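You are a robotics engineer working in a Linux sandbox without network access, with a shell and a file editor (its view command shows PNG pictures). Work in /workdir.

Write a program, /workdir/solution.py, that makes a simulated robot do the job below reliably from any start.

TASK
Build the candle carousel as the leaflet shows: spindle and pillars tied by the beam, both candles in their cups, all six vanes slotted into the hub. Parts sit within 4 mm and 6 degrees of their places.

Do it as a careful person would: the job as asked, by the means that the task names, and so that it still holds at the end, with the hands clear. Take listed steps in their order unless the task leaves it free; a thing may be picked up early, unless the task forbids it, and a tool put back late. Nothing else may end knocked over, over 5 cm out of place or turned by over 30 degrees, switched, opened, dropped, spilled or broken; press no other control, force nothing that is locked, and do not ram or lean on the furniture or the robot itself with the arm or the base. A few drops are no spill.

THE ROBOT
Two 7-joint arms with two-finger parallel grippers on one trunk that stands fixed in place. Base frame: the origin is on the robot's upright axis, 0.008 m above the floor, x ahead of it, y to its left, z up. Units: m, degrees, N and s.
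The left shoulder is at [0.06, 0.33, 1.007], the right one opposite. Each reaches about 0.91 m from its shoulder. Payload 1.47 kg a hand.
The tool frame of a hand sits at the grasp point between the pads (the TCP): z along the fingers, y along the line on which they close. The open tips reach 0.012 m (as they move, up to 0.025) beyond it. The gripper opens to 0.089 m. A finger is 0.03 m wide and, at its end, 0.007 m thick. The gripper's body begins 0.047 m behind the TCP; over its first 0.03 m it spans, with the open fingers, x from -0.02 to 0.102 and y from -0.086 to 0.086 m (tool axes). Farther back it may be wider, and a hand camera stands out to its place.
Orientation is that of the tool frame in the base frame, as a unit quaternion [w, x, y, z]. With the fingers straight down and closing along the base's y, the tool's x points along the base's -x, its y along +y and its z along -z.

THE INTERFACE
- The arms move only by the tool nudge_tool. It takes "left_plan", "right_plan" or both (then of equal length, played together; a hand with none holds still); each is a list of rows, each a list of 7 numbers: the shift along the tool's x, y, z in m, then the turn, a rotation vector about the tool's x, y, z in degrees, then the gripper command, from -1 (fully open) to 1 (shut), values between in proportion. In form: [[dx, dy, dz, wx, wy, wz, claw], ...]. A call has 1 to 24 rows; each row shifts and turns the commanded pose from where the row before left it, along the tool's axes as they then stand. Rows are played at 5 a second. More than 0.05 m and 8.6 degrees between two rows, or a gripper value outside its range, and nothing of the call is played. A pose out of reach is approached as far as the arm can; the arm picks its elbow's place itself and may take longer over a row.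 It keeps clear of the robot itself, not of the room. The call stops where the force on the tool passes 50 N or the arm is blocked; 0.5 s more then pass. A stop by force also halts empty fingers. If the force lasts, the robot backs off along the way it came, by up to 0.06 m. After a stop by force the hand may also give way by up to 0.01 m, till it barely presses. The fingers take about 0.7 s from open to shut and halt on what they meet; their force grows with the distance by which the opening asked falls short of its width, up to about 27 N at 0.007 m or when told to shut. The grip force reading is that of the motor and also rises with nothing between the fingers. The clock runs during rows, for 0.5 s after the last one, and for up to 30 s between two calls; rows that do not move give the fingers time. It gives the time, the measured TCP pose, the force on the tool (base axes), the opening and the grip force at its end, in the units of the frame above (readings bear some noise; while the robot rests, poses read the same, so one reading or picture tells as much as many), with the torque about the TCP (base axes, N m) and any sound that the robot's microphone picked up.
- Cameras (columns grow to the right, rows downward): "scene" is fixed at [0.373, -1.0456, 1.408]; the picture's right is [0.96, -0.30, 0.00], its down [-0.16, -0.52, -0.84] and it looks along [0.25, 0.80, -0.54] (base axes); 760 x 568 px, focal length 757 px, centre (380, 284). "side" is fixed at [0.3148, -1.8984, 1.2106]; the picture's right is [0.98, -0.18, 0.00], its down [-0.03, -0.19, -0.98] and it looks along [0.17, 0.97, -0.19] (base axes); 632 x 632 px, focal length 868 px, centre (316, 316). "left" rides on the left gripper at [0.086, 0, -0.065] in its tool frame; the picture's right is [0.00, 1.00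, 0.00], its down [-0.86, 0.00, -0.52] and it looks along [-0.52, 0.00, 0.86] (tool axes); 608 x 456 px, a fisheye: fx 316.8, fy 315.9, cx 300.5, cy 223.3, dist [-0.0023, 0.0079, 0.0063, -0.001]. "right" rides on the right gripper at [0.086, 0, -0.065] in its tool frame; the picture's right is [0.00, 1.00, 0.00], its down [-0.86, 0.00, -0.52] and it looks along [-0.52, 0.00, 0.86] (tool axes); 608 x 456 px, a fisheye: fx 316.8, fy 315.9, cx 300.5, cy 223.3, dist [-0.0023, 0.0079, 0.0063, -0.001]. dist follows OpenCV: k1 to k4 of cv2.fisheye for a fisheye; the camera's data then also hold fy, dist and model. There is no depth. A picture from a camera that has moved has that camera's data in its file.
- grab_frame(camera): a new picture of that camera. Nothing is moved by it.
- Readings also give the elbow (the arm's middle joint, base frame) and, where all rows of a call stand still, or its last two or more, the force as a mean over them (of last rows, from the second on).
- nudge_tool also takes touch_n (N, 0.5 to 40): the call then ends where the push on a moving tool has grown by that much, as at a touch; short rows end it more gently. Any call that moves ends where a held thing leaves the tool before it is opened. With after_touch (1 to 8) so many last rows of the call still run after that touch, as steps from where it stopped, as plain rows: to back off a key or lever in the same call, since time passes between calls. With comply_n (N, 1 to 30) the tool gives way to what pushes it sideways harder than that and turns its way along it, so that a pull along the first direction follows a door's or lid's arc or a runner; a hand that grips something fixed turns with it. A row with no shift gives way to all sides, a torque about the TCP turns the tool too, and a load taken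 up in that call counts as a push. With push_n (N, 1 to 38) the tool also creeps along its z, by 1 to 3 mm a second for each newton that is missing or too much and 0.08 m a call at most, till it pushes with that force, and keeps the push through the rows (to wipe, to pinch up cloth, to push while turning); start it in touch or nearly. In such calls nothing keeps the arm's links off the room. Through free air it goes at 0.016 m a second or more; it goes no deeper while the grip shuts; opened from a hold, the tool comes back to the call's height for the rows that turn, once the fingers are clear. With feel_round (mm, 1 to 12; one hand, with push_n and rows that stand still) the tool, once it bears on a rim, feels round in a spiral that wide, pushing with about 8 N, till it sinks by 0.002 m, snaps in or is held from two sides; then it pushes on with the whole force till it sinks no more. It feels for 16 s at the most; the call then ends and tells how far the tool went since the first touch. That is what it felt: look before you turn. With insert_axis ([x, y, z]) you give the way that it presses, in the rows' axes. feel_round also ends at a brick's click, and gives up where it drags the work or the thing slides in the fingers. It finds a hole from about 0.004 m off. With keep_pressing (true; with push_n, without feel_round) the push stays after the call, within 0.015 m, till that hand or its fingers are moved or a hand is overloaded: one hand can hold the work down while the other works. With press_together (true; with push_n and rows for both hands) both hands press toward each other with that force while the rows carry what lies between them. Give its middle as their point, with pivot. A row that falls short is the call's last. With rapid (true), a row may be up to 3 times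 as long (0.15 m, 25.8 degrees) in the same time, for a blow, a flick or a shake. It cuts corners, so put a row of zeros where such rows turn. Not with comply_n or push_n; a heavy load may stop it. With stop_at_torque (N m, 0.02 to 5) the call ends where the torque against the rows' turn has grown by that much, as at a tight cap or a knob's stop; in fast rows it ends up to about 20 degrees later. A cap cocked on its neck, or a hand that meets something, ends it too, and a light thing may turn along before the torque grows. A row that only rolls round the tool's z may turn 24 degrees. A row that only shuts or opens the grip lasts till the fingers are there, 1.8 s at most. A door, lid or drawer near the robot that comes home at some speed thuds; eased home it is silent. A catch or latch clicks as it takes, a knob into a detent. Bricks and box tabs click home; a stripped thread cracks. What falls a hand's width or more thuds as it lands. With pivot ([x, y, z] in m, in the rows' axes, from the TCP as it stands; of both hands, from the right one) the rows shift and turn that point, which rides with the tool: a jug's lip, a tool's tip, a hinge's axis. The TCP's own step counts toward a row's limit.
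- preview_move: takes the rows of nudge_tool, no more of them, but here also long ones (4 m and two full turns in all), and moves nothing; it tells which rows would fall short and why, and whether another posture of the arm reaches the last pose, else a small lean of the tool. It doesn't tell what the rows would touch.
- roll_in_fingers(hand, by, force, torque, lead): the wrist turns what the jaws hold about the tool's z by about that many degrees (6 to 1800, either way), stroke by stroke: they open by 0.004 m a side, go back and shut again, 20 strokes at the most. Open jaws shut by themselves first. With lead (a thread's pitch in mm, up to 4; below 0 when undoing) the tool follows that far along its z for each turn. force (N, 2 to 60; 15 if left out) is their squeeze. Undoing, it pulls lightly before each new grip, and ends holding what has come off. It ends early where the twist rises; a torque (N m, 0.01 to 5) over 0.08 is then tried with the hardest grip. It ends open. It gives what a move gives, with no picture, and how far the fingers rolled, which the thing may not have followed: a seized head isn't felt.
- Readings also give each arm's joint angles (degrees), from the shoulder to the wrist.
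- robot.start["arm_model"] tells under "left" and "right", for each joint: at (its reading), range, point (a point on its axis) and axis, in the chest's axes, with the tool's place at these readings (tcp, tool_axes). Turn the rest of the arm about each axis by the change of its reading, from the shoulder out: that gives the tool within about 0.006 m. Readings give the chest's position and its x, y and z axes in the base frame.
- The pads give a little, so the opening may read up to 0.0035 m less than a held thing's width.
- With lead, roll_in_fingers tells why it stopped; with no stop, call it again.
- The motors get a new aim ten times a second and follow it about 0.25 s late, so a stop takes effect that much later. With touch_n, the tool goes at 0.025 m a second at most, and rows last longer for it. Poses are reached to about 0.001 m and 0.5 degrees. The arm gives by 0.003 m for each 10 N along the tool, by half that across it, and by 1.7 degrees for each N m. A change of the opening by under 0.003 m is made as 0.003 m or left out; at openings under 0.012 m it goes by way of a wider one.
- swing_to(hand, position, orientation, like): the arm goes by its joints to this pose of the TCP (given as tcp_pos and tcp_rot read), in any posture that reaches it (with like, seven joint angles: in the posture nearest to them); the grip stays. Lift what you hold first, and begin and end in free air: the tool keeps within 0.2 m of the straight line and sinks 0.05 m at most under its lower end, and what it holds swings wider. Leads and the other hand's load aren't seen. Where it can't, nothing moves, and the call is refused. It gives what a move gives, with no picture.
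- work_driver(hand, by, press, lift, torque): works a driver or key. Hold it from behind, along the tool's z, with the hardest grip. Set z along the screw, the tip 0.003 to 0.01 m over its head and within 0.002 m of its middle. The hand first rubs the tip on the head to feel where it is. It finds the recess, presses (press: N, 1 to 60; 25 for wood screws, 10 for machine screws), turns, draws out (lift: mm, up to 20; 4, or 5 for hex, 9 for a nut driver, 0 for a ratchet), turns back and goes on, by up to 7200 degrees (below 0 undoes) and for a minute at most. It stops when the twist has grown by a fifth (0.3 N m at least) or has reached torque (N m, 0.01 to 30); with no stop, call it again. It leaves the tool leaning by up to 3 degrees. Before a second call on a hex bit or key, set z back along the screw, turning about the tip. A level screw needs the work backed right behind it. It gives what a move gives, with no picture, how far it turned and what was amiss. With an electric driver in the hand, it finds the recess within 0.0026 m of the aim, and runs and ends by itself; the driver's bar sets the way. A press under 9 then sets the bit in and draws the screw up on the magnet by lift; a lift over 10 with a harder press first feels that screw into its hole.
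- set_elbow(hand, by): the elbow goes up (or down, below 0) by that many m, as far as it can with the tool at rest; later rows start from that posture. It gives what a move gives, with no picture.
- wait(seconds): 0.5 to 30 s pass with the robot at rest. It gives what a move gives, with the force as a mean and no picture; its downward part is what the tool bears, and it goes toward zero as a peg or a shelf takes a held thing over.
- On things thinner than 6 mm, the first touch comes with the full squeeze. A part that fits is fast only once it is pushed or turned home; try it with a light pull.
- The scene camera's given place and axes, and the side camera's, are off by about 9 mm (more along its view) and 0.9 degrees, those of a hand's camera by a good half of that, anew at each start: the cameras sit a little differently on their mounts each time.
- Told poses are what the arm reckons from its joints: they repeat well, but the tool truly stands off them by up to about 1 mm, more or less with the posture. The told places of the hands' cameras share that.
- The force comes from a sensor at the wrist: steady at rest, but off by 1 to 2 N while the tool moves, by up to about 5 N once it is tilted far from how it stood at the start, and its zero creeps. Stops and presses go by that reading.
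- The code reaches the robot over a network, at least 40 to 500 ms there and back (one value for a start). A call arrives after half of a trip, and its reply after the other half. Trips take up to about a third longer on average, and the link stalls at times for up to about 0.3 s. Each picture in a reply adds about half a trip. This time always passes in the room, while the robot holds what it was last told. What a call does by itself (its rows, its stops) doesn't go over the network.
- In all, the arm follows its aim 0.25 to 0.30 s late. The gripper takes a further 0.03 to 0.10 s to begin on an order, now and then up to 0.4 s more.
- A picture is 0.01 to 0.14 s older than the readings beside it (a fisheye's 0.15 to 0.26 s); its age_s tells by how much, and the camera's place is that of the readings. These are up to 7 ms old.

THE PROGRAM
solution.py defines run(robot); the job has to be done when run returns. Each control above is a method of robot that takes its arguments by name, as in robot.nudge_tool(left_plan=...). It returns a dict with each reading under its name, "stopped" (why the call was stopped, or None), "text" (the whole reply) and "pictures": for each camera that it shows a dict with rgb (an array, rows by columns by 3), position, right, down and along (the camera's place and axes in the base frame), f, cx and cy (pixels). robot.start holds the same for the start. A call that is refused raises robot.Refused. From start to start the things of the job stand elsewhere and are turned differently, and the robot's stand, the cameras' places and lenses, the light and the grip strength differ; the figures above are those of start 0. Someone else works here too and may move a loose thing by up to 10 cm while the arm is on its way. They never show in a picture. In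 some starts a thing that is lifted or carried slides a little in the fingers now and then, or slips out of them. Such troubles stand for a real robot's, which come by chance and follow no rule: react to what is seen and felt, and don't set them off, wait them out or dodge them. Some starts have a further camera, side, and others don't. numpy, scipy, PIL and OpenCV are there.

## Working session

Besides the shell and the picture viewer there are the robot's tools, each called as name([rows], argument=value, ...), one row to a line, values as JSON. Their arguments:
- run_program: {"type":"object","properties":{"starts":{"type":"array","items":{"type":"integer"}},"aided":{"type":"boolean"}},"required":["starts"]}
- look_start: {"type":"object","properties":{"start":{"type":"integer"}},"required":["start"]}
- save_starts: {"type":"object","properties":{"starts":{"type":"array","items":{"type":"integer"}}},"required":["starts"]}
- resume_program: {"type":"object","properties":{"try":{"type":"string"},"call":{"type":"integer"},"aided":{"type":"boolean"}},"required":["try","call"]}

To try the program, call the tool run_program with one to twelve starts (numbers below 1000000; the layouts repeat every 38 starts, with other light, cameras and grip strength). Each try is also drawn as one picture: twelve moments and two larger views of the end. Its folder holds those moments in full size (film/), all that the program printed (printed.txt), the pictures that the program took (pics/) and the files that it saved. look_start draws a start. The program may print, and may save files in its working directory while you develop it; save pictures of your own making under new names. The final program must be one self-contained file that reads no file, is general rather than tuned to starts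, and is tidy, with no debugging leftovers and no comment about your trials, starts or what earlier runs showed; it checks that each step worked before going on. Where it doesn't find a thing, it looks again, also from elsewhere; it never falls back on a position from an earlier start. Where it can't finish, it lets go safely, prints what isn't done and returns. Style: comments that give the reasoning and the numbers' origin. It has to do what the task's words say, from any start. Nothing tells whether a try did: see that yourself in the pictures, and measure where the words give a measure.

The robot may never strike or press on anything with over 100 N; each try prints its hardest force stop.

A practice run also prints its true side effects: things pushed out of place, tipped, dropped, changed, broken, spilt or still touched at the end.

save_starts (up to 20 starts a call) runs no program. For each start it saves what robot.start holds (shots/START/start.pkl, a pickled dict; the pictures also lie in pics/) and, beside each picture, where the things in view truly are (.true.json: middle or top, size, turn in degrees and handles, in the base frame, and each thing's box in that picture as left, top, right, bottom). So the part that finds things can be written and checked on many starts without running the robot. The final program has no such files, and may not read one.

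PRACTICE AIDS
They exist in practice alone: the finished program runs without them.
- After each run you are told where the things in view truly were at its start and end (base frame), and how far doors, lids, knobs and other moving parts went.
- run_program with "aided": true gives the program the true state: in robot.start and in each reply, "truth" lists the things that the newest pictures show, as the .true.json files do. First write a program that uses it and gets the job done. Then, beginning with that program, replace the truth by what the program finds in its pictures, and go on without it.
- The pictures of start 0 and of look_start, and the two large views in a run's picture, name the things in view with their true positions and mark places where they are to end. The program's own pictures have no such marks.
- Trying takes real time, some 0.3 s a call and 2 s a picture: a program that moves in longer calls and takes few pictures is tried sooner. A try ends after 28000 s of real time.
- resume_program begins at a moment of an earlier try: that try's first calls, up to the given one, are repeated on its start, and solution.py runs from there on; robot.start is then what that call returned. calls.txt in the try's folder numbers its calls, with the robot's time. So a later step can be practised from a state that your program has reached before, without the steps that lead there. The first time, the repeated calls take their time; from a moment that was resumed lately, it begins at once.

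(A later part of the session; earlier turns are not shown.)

View /workdir/v/a.png

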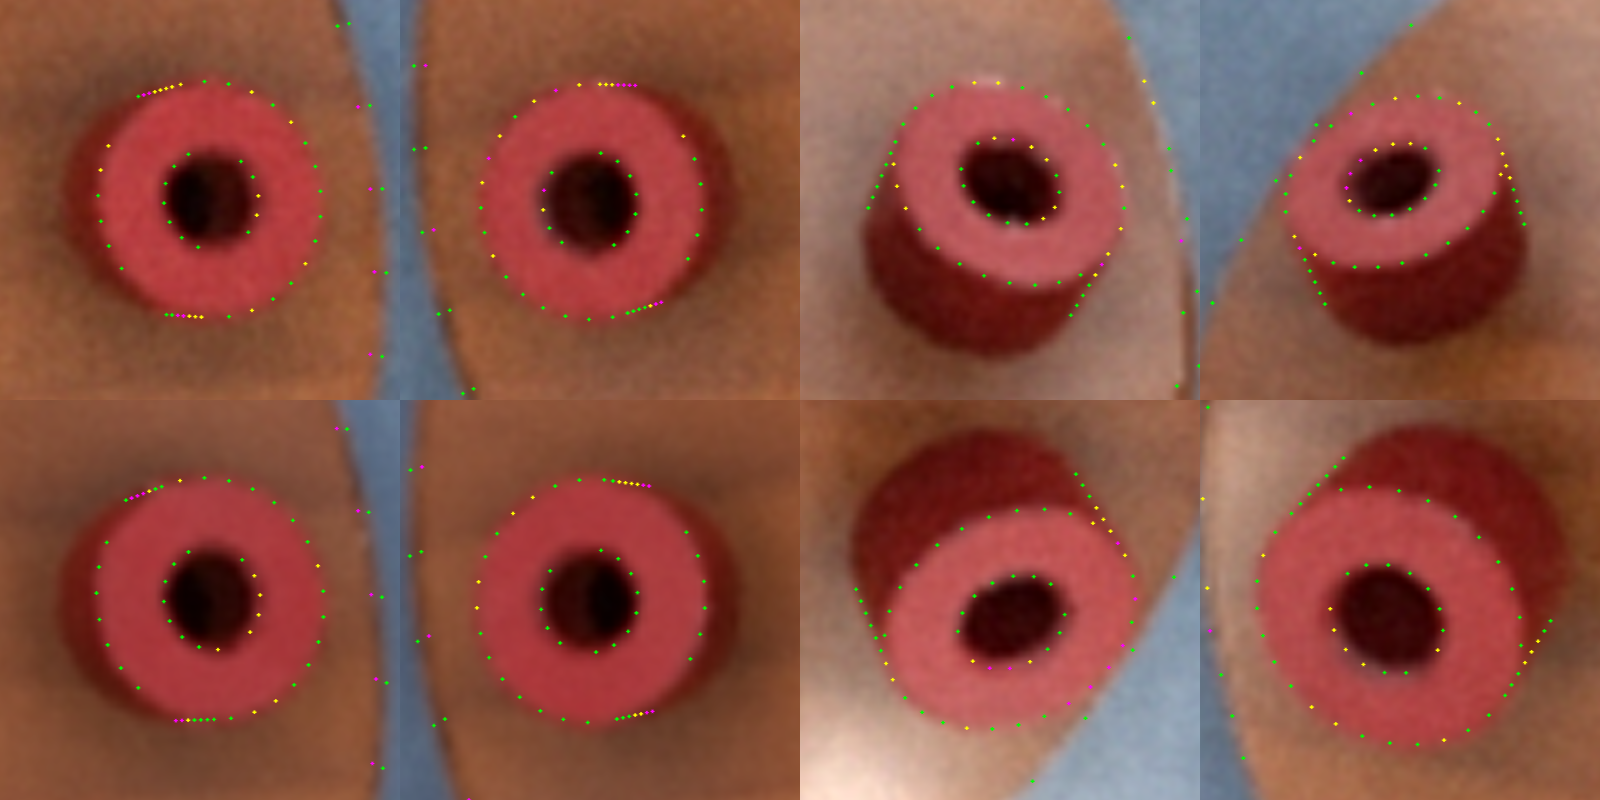

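```bash
cd /workdir && ls -la && cat src/a_geom.py src/b_shape.py
```

```text
total 120
drwxr-xr-x  8 agent agent 4096 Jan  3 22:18 .
drwxr-xr-x 22 root  root  4096 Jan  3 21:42 ..
-rw-r--r--  1 agent agent 2260 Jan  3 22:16 D.json
-rw-r--r--  1 agent agent  963 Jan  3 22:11 cal.pkl
-rw-r--r--  1 agent agent 3842 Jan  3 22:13 dev.py
-rw-r--r--  1 agent agent 1454 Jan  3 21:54 ex1.py
-rw-r--r--  1 agent agent 2155 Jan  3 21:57 ex2.py
-rw-r--r--  1 agent agent 1155 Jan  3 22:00 ex3.py
-rw-r--r--  1 agent agent 3427 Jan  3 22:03 ex4.py
-rw-r--r--  1 agent agent 2233 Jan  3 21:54 lib0.py
-rw-r--r--  1 agent agent 5865 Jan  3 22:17 models0.py
-rw-r--r--  1 agent agent  938 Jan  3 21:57 mont.py
-rw-r--r--  1 agent agent 1490 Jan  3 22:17 o1.txt
-rw-r--r--  1 agent agent 1489 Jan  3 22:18 o2.txt
drwxr-xr-x  2 agent agent 4096 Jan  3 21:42 pics
drwxr-xr-x  9 agent agent 4096 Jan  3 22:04 runs
-rw-r--r--  1 agent agent 3565 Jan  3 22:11 sfm.py
drwxr-xr-x 40 agent agent 4096 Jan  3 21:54 shots
-rw-r--r--  1 agent agent 5660 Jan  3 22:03 solution.py
drwxr-xr-x  2 agent agent 4096 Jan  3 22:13 src
drwxr-xr-x  3 agent agent 4096 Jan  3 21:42 start0
-rw-r--r--  1 agent agent  714 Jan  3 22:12 t1.py
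-rw-r--r--  1 agent agent 4011 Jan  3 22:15 t2.py
-rw-r--r--  1 agent agent  854 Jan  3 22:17 t3.py
-rw-r--r--  1 agent agent 1080 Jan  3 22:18 t4.py
-rw-r--r--  1 agent agent 1252 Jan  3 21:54 truth.py
drwxr-xr-x  2 agent agent 4096 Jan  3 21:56 v
import itertools

import cv2
import numpy as np
from scipy.spatial.transform import Rotation

MM = 0.001
X, Y, Z = np.eye(3)


# ======================================================================================
# Poses: 4 x 4 matrices, metres and degrees
# ======================================================================================

def shift(x=0.0, y=0.0, z=0.0):
    pose = np.eye(4)
    pose[:3, 3] = x, y, z
    return pose


def turn(axis, degrees):
    pose = np.eye(4)
    pose[:3, :3] = cv2.Rodrigues(np.radians(degrees) * np.asarray(axis, float))[0]
    return pose


def frame(origin, z_axis, x_hint):
    """The pose at origin with that z axis, and its x axis as near to x_hint as can be."""
    z_axis = unit(z_axis)
    y_axis = unit(np.cross(z_axis, x_hint))
    pose = shift(*origin)
    pose[:3, :3] = np.column_stack([np.cross(y_axis, z_axis), y_axis, z_axis])
    return pose


def twist(vector):
    """The pose made by a shift (m) and a rotation vector (radians)."""
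    pose = shift(*vector[:3])
    pose[:3, :3] = cv2.Rodrigues(np.array(vector[3:], float))[0]
    return pose


def untwist(pose):
    return np.r_[pose[:3, 3], Rotation.from_matrix(pose[:3, :3]).as_rotvec()]


def inverse(pose):
    result = np.eye(4)
    result[:3, :3] = pose[:3, :3].T
    result[:3, 3] = -pose[:3, 3] @ pose[:3, :3]
    return result


def apply(pose, points):
    return np.asarray(points) @ pose[:3, :3].T + pose[:3, 3]


def rotate(pose, vectors):
    return np.asarray(vectors) @ pose[:3, :3].T


def length(vectors):
    return np.sqrt(np.einsum('...i,...i', vectors, vectors))


def unit(vectors):
    return np.asarray(vectors) / np.maximum(length(vectors), 1e-12)[..., None]


def apart(a, b):
    """Distance and angle between two poses."""
    step = untwist(inverse(a) @ b)
    return length(step[:3]), np.degrees(length(step[3:]))


def between(a, b, share):
    return a @ twist(share * untwist(inverse(a) @ b))


def angle_between(a, b):
    return np.degrees(np.arccos(np.clip(np.sum(unit(a) * unit(b), -1), -1, 1)))


def bearing(vector):
    return np.degrees(np.arctan2(vector[1], vector[0]))


def heading(degrees):
    return np.array([np.cos(np.radians(degrees)), np.sin(np.radians(degrees)), 0.0])


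def wrap(degrees, period=360):
    return (degrees + period / 2) % period - period / 2


# ======================================================================================
# Shapes: the edges that a picture shows of a thing, and the solids that it fills
# ======================================================================================

class Shape:
    """A rigid thing. The builders take millimetres; all that is stored is in metres.

    edges:  points on its edges, each with its tangent and the normals of the two faces
    flanks: slices of turned surfaces, whose outline depends on where the camera is
    solids: boxes and cylinders, for hiding what is behind and for keeping clear
    """

    def __init__(self, name):
        self.name = name
        self.edges, self.edge_paints = [], []
        self.flanks, self.flank_paints = [], []
        self.solids = []

    def edge(self, start, end, face_a, face_b, paint, pose=np.eye(4)):
        start, end = np.array(start, float), np.array(end, float)
        size = length(end - start)
        count = int(np.clip(round(size / 2.3), 1, 14))
        # Corners are rounded by the lens's blur, so the points keep off both ends.
        margin = min(0.7, 0.25 * size) / size
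        for share in margin + (1 - 2 * margin) * (np.arange(count) + 0.5) / count:
            point = apply(pose, (start + share * (end - start)) * MM)
            self.edges.append([point, *rotate(pose, unit([end - start, face_a, face_b]))])
            self.edge_paints.append(paint)

    def prism(self, outline, bottom, top, paint, pose=np.eye(4), lid=True, walls=True,
              skip=()):
        """The edges of an anticlockwise outline drawn out along z, less the sides in skip."""
        corners = np.c_[np.array(outline, float), np.zeros(len(outline))]
        following = np.roll(corners, -1, 0)
        normals = unit(np.cross(following - corners, Z))
        for i, (a, b) in enumerate(zip(corners, following)):
            if lid and i not in skip:
                self.edge(a + top * Z, b + top * Z, Z, normals[i], paint, pose)
            if walls and i not in skip:
                self.edge(a + bottom * Z, b + bottom * Z, -Z, normals[i], paint, pose)
            if walls and top - bottom > 4 and np.cross(normals[i - 1], normals[i])[2] > 0.5:
                self.edge(a + bottom * Z, a + top * Z, normals[i - 1], normals[i], paint, pose)

    def lathe(self, profile, paint, at=(0, 0), rims=(), solid=True, flanks=True):
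        """A turned profile of (radius, height), anticlockwise; rims lists its sharp corners."""
        profile = np.array(profile, float)
        steps = np.diff(profile, axis=0)
        centre = np.array([*at, 0.0])
        for i in rims:
            radius, height = profile[i]
            count = int(np.clip(radius * 2.5, 16, 64))
            for angle in np.arange(count) * 360 / count:
                out = heading(angle)
                faces = [unit(dz * out - dr * Z) for dr, dz in steps[i - 1:i + 1]]
                self.edges.append([(centre + radius * out + height * Z) * MM,
                                   np.cross(Z, out), *faces])
                self.edge_paints.append(paint)
        for (radius, height), (dr, dz) in zip(profile, steps):
            count = int(np.clip(round(dz / 2.3), 0, 20)) if flanks else 0
            for share in (np.arange(count) + 0.8) / (count + 0.6):
                self.flanks.append([*(centre + (height + share * dz) * Z) * MM,
                                    (radius + share * dr) * MM, dr / dz])
                self.flank_paints.append(paint)
            if solid and dz > 0.9:
                self.cylinder(min(radius, radius + dr), height, height + dz, at)

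    def box(self, xs, ys, zs, pose=np.eye(4), round_=False):
        spans = np.array([xs, ys, zs], float) * MM
        half = np.abs(spans[:, 1] - spans[:, 0]) / 2
        self.solids.append((inverse(pose @ shift(*spans.mean(1))), half, round_))

    def cylinder(self, radius, bottom, top, at=(0, 0), pose=np.eye(4)):
        self.box((at[0] - radius, at[0] + radius), (at[1] - radius, at[1] + radius),
                 (bottom, top), pose, True)

    def finish(self):
        self.edges = np.array(self.edges, float).reshape(-1, 4, 3)
        self.flanks = np.array(self.flanks, float).reshape(-1, 5)
        self.edge_paints = np.array(self.edge_paints, int)
        self.flank_paints = np.array(self.flank_paints, int)
        self.into, self.halves, self.round = (np.array(c) for c in zip(*self.solids))
        signs = np.array(list(itertools.product((-1, 1), repeat=3)))
        corners = np.vstack([apply(inverse(into), signs * half) for into, half, _ in self.solids])
        self.middle = (corners.min(0) + corners.max(0)) / 2
        self.radius = length(corners - self.middle).max()
        return self

    def distance(self, points):
        """Signed distance of points (in the shape's frame) from its solids."""
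        least = np.full(len(points), np.inf)
        for into, half, round_ in self.solids:
            local = apply(into, points)
            over = np.abs(local) - half
            if round_:
                over = np.column_stack([np.hypot(local[:, 0], local[:, 1]) - half[0], over[:, 2]])
            least = np.minimum(least, length(np.maximum(over, 0)) + np.minimum(over.max(1), 0))
        return least

    def hides(self, eye, points, grow):
        """Which of the sight lines from eye to points pass through the solids, grown so much."""
        start = (self.into[:, :3, :3] @ eye + self.into[:, :3, 3])[:, None]
        ray = (points - eye) @ self.into[:, :3, :3].transpose(0, 2, 1) + 1e-12
        half = np.maximum(self.halves + grow, 1e-5)[:, None]
        first, second = (-half - start) / ray, (half - start) / ray
        enter, leave = np.minimum(first, second).max(2), np.maximum(first, second).min(2)
        flat = (ray[..., :2] ** 2).sum(2)
        nearest = -(ray[..., :2] * start[..., :2]).sum(2) / flat
        chord = nearest ** 2 - ((start[..., :2] ** 2).sum(2) - half[..., 0] ** 2) / flat
        chord = np.where(self.round[:, None], np.sign(chord) * np.sqrt(np.abs(chord)), np.inf)
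        enter, leave = np.maximum(enter, nearest - chord), np.minimum(leave, nearest + chord)
        return (np.maximum(enter, 0) < np.minimum(leave, 1)).any(0)

    def outline(self, eye):
        """The edges seen from eye: points, unit vectors across the edge (outward), paints,
        and whether the edge stands against a background or is a crease between two faces."""
        points, tangents, face_a, face_b = self.edges.transpose(1, 0, 2)
        to_eye = unit(eye - points)
        facing = np.array([(face_a * to_eye).sum(1), (face_b * to_eye).sum(1)])
        # Next to a face seen edge on, a crease melts into the outline and can't be told from it.
        shown = (facing.max(0) > 0.03) & ((facing.min(0) < 0) | (facing.min(0) > 0.2))
        groups = [(points[shown], tangents[shown], (face_a + face_b)[shown],
                   self.edge_paints[shown], facing.min(0)[shown] < 0)]
        centres, radii, slopes = self.flanks[:, :3], self.flanks[:, 3:4], self.flanks[:, 4:]
        level = (eye - centres) * [1, 1, 0]
        cosine = (radii + slopes * (eye - centres)[:, 2:]) / (length(level)[:, None] + 1e-9)
        shown = np.abs(cosine[:, 0]) < 0.8
        sine = np.sqrt(np.maximum(1 - cosine ** 2, 0))
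        for side in (-1, 1):
            out = cosine * unit(level) + side * sine * np.cross(Z, unit(level))
            groups.append(((centres + radii * out)[shown], unit(Z + slopes * out)[shown],
                           out[shown], self.flank_paints[shown], shown[shown]))
        points, tangents, outward, paints, free = (np.concatenate(c) for c in zip(*groups))
        across = np.cross(unit(points - eye), tangents)
        shown = (length(across) > 0.25) & ~self.hides(eye, points, -0.15 * MM)
        across = unit(across) * np.where((across * outward).sum(1) < 0, -1, 1)[:, None]
        return points[shown], across[shown], paints[shown], free[shown]
```

```bash
cd /workdir && cat src/d_vision.py
```

```text
# ======================================================================================
# Seeing: fitting shapes to the edges in the hand cameras' pictures
# ======================================================================================

class Placed:
    """A pose that a fit may adjust."""

    def __init__(self, pose):
        self.pose = pose


class Thing(Placed):
    """A shape with a pose: in the base frame, or in the tool frame of the arm that holds it."""

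    def __init__(self, shape, pose, holder=None):
        super().__init__(pose)
        self.shape, self.holder = shape, holder


def doubt(mm, degrees, axes=np.eye(4)):
    """The covariance of a pose, from its spreads along and about the given axes of its frame."""
    spreads = np.r_[np.broadcast_to(mm, 3) * MM, np.radians(np.broadcast_to(degrees, 3))]
    basis = np.kron(np.eye(2), axes[:3, :3])
    return basis @ np.diag(spreads ** 2) @ basis.T


class View:
    """A picture from a hand camera, with how both hands stood when it was taken."""

    def __init__(self, picture, arm, stances, hands, tint):
        self.picture, self.arm, self.stances, self.hands = picture, arm, stances, hands
        self.rgb = picture['rgb'].astype(np.float32)
        self.tint = tint
        self._paints = None

    @property
    def camera(self):
        return self.stances[self.arm].pose @ self.arm.mount.pose

    @property
    def paints(self):
        if self._paints is None:
            self._paints = paint_maps(self.rgb, self.tint)
        return self._paints

    def place(self, thing):
        return self.stances[thing.holder].pose @ thing.pose if thing.holder else thing.pose

    def pixels(self, points):
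        """Where points of the base frame show."""
        return project(self.picture, apply(inverse(self.camera), points))

    def shows(self, points, things=(), grow=1.0 * MM):
        """Which points lie in the picture, with neither a hand nor one of things before them."""
        shown = in_picture(self.picture, self.pixels(points))
        placed = [(thing.shape, self.place(thing)) for thing in (*self.hands, *things)]
        return shown & ~hidden(self.camera[:3, 3], points, placed, grow)


def project(lens, points):
    """OpenCV's fisheye model, from the camera's frame to pixels."""
    off_axis = np.hypot(points[..., 0], points[..., 1]) + 1e-12
    angle = np.arctan2(off_axis, points[..., 2])
    bent = np.minimum(angle, 1.6) ** 2
    scale = angle * np.polyval([*lens['dist'][::-1], 1], bent) / off_axis
    return points[..., :2] * scale[..., None] * [lens['f'], lens['fy']] + [lens['cx'], lens['cy']]


def in_picture(lens, pixels, border=4):
    """Inside the frame, and inside the lens's circle, which cuts the corners off at 1.08 f."""
    rows, columns = lens['rgb'].shape[:2]
    inside = (pixels > border) & (pixels < [columns - 1 - border, rows - 1 - border])
    return inside.all(-1) & (length(pixels - [lens['cx'], lens['cy']]) < 1.08 * lens['f'] - border)


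def hidden(eye, points, placed, grow):
    """Which points are hidden from eye by any of the (shape, pose) pairs."""
    result = np.zeros(len(points), bool)
    rays = points - eye
    for shape, pose in placed:
        middle = apply(pose, shape.middle) - eye
        share = np.clip(rays @ middle / (rays ** 2).sum(1), 0, 1)
        near = ~result & (length(share[:, None] * rays - middle) < shape.radius + 2 * grow)
        if near.any():
            back = inverse(pose)
            result[near] = shape.hides(apply(back, eye), apply(back, points[near]), grow)
    return result


def sample(image, pixels, how=cv2.INTER_LINEAR):
    """The image's values at a two-dimensional array of pixels."""
    return cv2.remap(image, pixels.astype(np.float32), None, how, borderMode=cv2.BORDER_REPLICATE)


class Trace:
    """What one view shows across each visible edge point of one thing, reach pixels each way."""

    STEP = 0.5    # pixels between the samples across an edge
    SIDE = 4      # samples from an edge to where its two sides show their own colours

    def __init__(self, view, thing, others, reach):
        self.view, self.thing = view, thing
        pose = view.place(thing)
        points, across, paints, free = thing.shape.outline(apply(inverse(pose), view.camera[:3, 3]))
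        world = apply(pose, points)
        covers = [(other.shape, view.place(other)) for other in (*view.hands, *others)
                  if other is not thing]
        shown = in_picture(view.picture, view.pixels(world))
        shown[shown] = ~hidden(view.camera[:3, 3], world[shown], covers, 0.8 * MM)
        self.points, self.paints, self.free = points[shown], paints[shown], free[shown]
        self.count = len(self.points)
        if self.count:
            to_camera = inverse(view.camera) @ pose
            self.across = rotate(to_camera, across[shown])
            self.read(unit(apply(to_camera, self.points)), reach)

    def read(self, sights, reach):
        view, side = self.view, self.SIDE
        half = int(reach / self.STEP) + 1
        self.offsets = np.arange(-half, half + 1) * self.STEP
        steps = np.arange(-half - side, half + side + 1) * self.STEP / view.picture['f']
        lines = sights[:, None] + steps[:, None] * self.across[:, None]
        # Three lines side by side average the grain out without blurring the edge.
        along = 0.8 * np.cross(sights, self.across)[:, None] / view.picture['f']
        pixels = [project(view.picture, lines + k * along) for k in (-1, 0, 1)]
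        colours = sum(sample(view.rgb, p, cv2.INTER_CUBIC) for p in pixels) / 3
        self.slope = length(colours[:, side + 1:1 - side] - colours[:, side - 1:-side - 1])
        painted = np.zeros(lines.shape[:2])
        for paint in set(self.paints):
            painted[self.paints == paint] = sample(view.paints[paint], pixels[1][self.paints == paint])
        self.inside, outside = painted[:, :-2 * side], painted[:, 2 * side:]
        # An edge counts by its contrast, up to a limit, and more with the right paint within.
        contrast = self.slope / (self.slope + 3 + 0.05 * colours[:, side:-side].mean(2))
        ends = np.where(self.free[:, None], np.maximum(self.inside - outside, 0), 0)
        self.strength = contrast * (0.25 + 0.5 * self.inside + 0.5 * ends)

    def drift(self):
        """How far, in pixels across the edges, the points have gone since they were traced."""
        to_camera = inverse(self.view.camera) @ self.view.place(self.thing)
        return self.view.picture['f'] * (unit(apply(to_camera, self.points)) * self.across).sum(1)

    def nearest_edges(self, drift):
        """For each point the best edge near its drift: where it is, and how clear."""
        before, here, after = self.slope[:, :-2], self.slope[:, 1:-1], self.slope[:, 2:]
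        peak = (here >= before) & (here > after)
        bend = np.minimum(before - 2 * here + after, -1e-6)
        places = self.offsets[1:-1] + self.STEP * np.clip(0.5 * (before - after) / bend, -1, 1)
        clear = peak * self.strength[:, 1:-1]
        best = (clear / (1 + ((places - drift[:, None]) / 2) ** 2)).argmax(1)
        rows = np.arange(self.count)
        return places[rows, best], clear[rows, best]

    def gradient(self, loose):
        """Pixels of drift for each point, per step of each loose pose in its own frame."""
        view, thing = self.view, self.thing
        world = apply(view.place(thing), self.points)
        pull = rotate(view.camera, self.across)
        pull *= view.picture['f'] / length(world - view.camera[:3, 3])[:, None]
        own = view.stances[view.arm]
        links = [(thing, view.place(thing), 1), (view.arm.mount, view.camera, -1), (own, own.pose, -1)]
        if thing.holder:
            links.append((view.stances[thing.holder], view.stances[thing.holder].pose, 1))
        result = np.zeros((self.count, 6 * len(loose)))
        for placed, pose, sign in links:
            if placed in loose:
                back, at = inverse(pose), 6 * loose.index(placed)
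                local = rotate(back, pull)
                result[:, at:at + 6] += sign * np.c_[local, np.cross(apply(back, world), local)]
        return result


def trace_all(views, things, others, reach):
    traces = [Trace(view, thing, others, reach) for view in views for thing in things]
    return [trace for trace in traces if trace.count]


def hunt(views, things, placed, covariance, others=(), reach=14):
    """Bring things onto their edges from afar, by moving one pose within its doubt.

    Many poses are tried on the edges read once; the best tenth breeds the next round, while
    the edges are blurred less and less.
    """
    traces = trace_all(views, things, others, reach)
    if not traces:
        return
    gradient = np.vstack([trace.gradient([placed]) for trace in traces]).astype(np.float32)
    strength = np.vstack([trace.strength for trace in traces]).astype(np.float32)
    strength = np.pad(strength - strength.mean(1, keepdims=True), ((0, 0), (1, 1)))
    starts = np.arange(len(strength)) * strength.shape[1]
    root = np.linalg.cholesky(covariance)
    random = np.random.default_rng(0)
    tried = random.normal(size=(1500, 6))
    for blur in (2.0, 1.5, 1.0, 0.7, 0.5):
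        blurred = cv2.GaussianBlur(strength, (0, 1), blur / Trace.STEP).ravel()
        columns = (tried @ root.T).astype(np.float32) @ gradient.T / Trace.STEP
        columns = np.clip(columns + strength.shape[1] / 2, 0, strength.shape[1] - 1).astype(int)
        scores = blurred[starts + columns].mean(1) - 0.0005 * (tried ** 2).sum(1)
        best = tried[np.argsort(-scores)[:40]]
        scatter = 0.6 * np.linalg.cholesky(np.cov(best.T) + 1e-4 * np.eye(6))
        parents = best[(random.random(500) ** 2 * len(best)).astype(int)]
        tried = np.vstack([best, parents + random.normal(size=parents.shape) @ scatter.T])
    placed.pose = placed.pose @ twist(root @ best[0])


def settle(pairs, doubts, others=(), reaches=(3, 2)):
    """Least squares on the nearest edges of each (view, thing), moving the poses in doubts."""
    loose = list(doubts)
    priors = [inverse(placed.pose) for placed in loose]
    firmness = np.zeros((6 * len(loose),) * 2)
    for i, placed in enumerate(loose):
        firmness[6 * i:6 * i + 6, 6 * i:6 * i + 6] = np.linalg.inv(doubts[placed])
    normal = firmness
    for reach in reaches:
        traces = [Trace(view, thing, others, reach) for view, thing in pairs]
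        for tolerance in reach * np.array([0.5, 0.3, 0.2, 0.2]):
            normal = firmness.copy()
            push = -firmness @ np.concatenate([untwist(p @ n.pose) for p, n in zip(priors, loose)])
            for trace in (trace for trace in traces if trace.count):
                drift = trace.drift()
                places, clear = trace.nearest_edges(drift)
                # A clear edge is good to about a third of a pixel; stray ones fade out.
                weights = (clear / 0.3) ** 2 / (1 + ((places - drift) / tolerance) ** 2 / 2) ** 2
                gradient = trace.gradient(loose)
                normal += gradient.T @ (gradient * weights[:, None])
                push += gradient.T @ (weights * (places - drift))
            for placed, step in zip(loose, np.linalg.solve(normal, push).reshape(-1, 6)):
                placed.pose = placed.pose @ twist(step)
    covariance = np.linalg.inv(normal)
    return {placed: covariance[6 * i:6 * i + 6, 6 * i:6 * i + 6] for i, placed in enumerate(loose)}


def agreement(views, thing, others=()):
    """The share of a thing's visible outline that the pictures bear out, and its point count."""
    borne, count = 0.0, 0
    for trace in trace_all(views, [thing], others, 2):
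        places, clear = trace.nearest_edges(np.zeros(trace.count))
        painted = trace.inside[:, len(trace.offsets) // 2] > 0.2
        borne += (trace.free & painted & (np.abs(places) < 1) & (clear > 0.2)).sum()
        count += trace.free.sum()
    return borne / (count + 3), count
```

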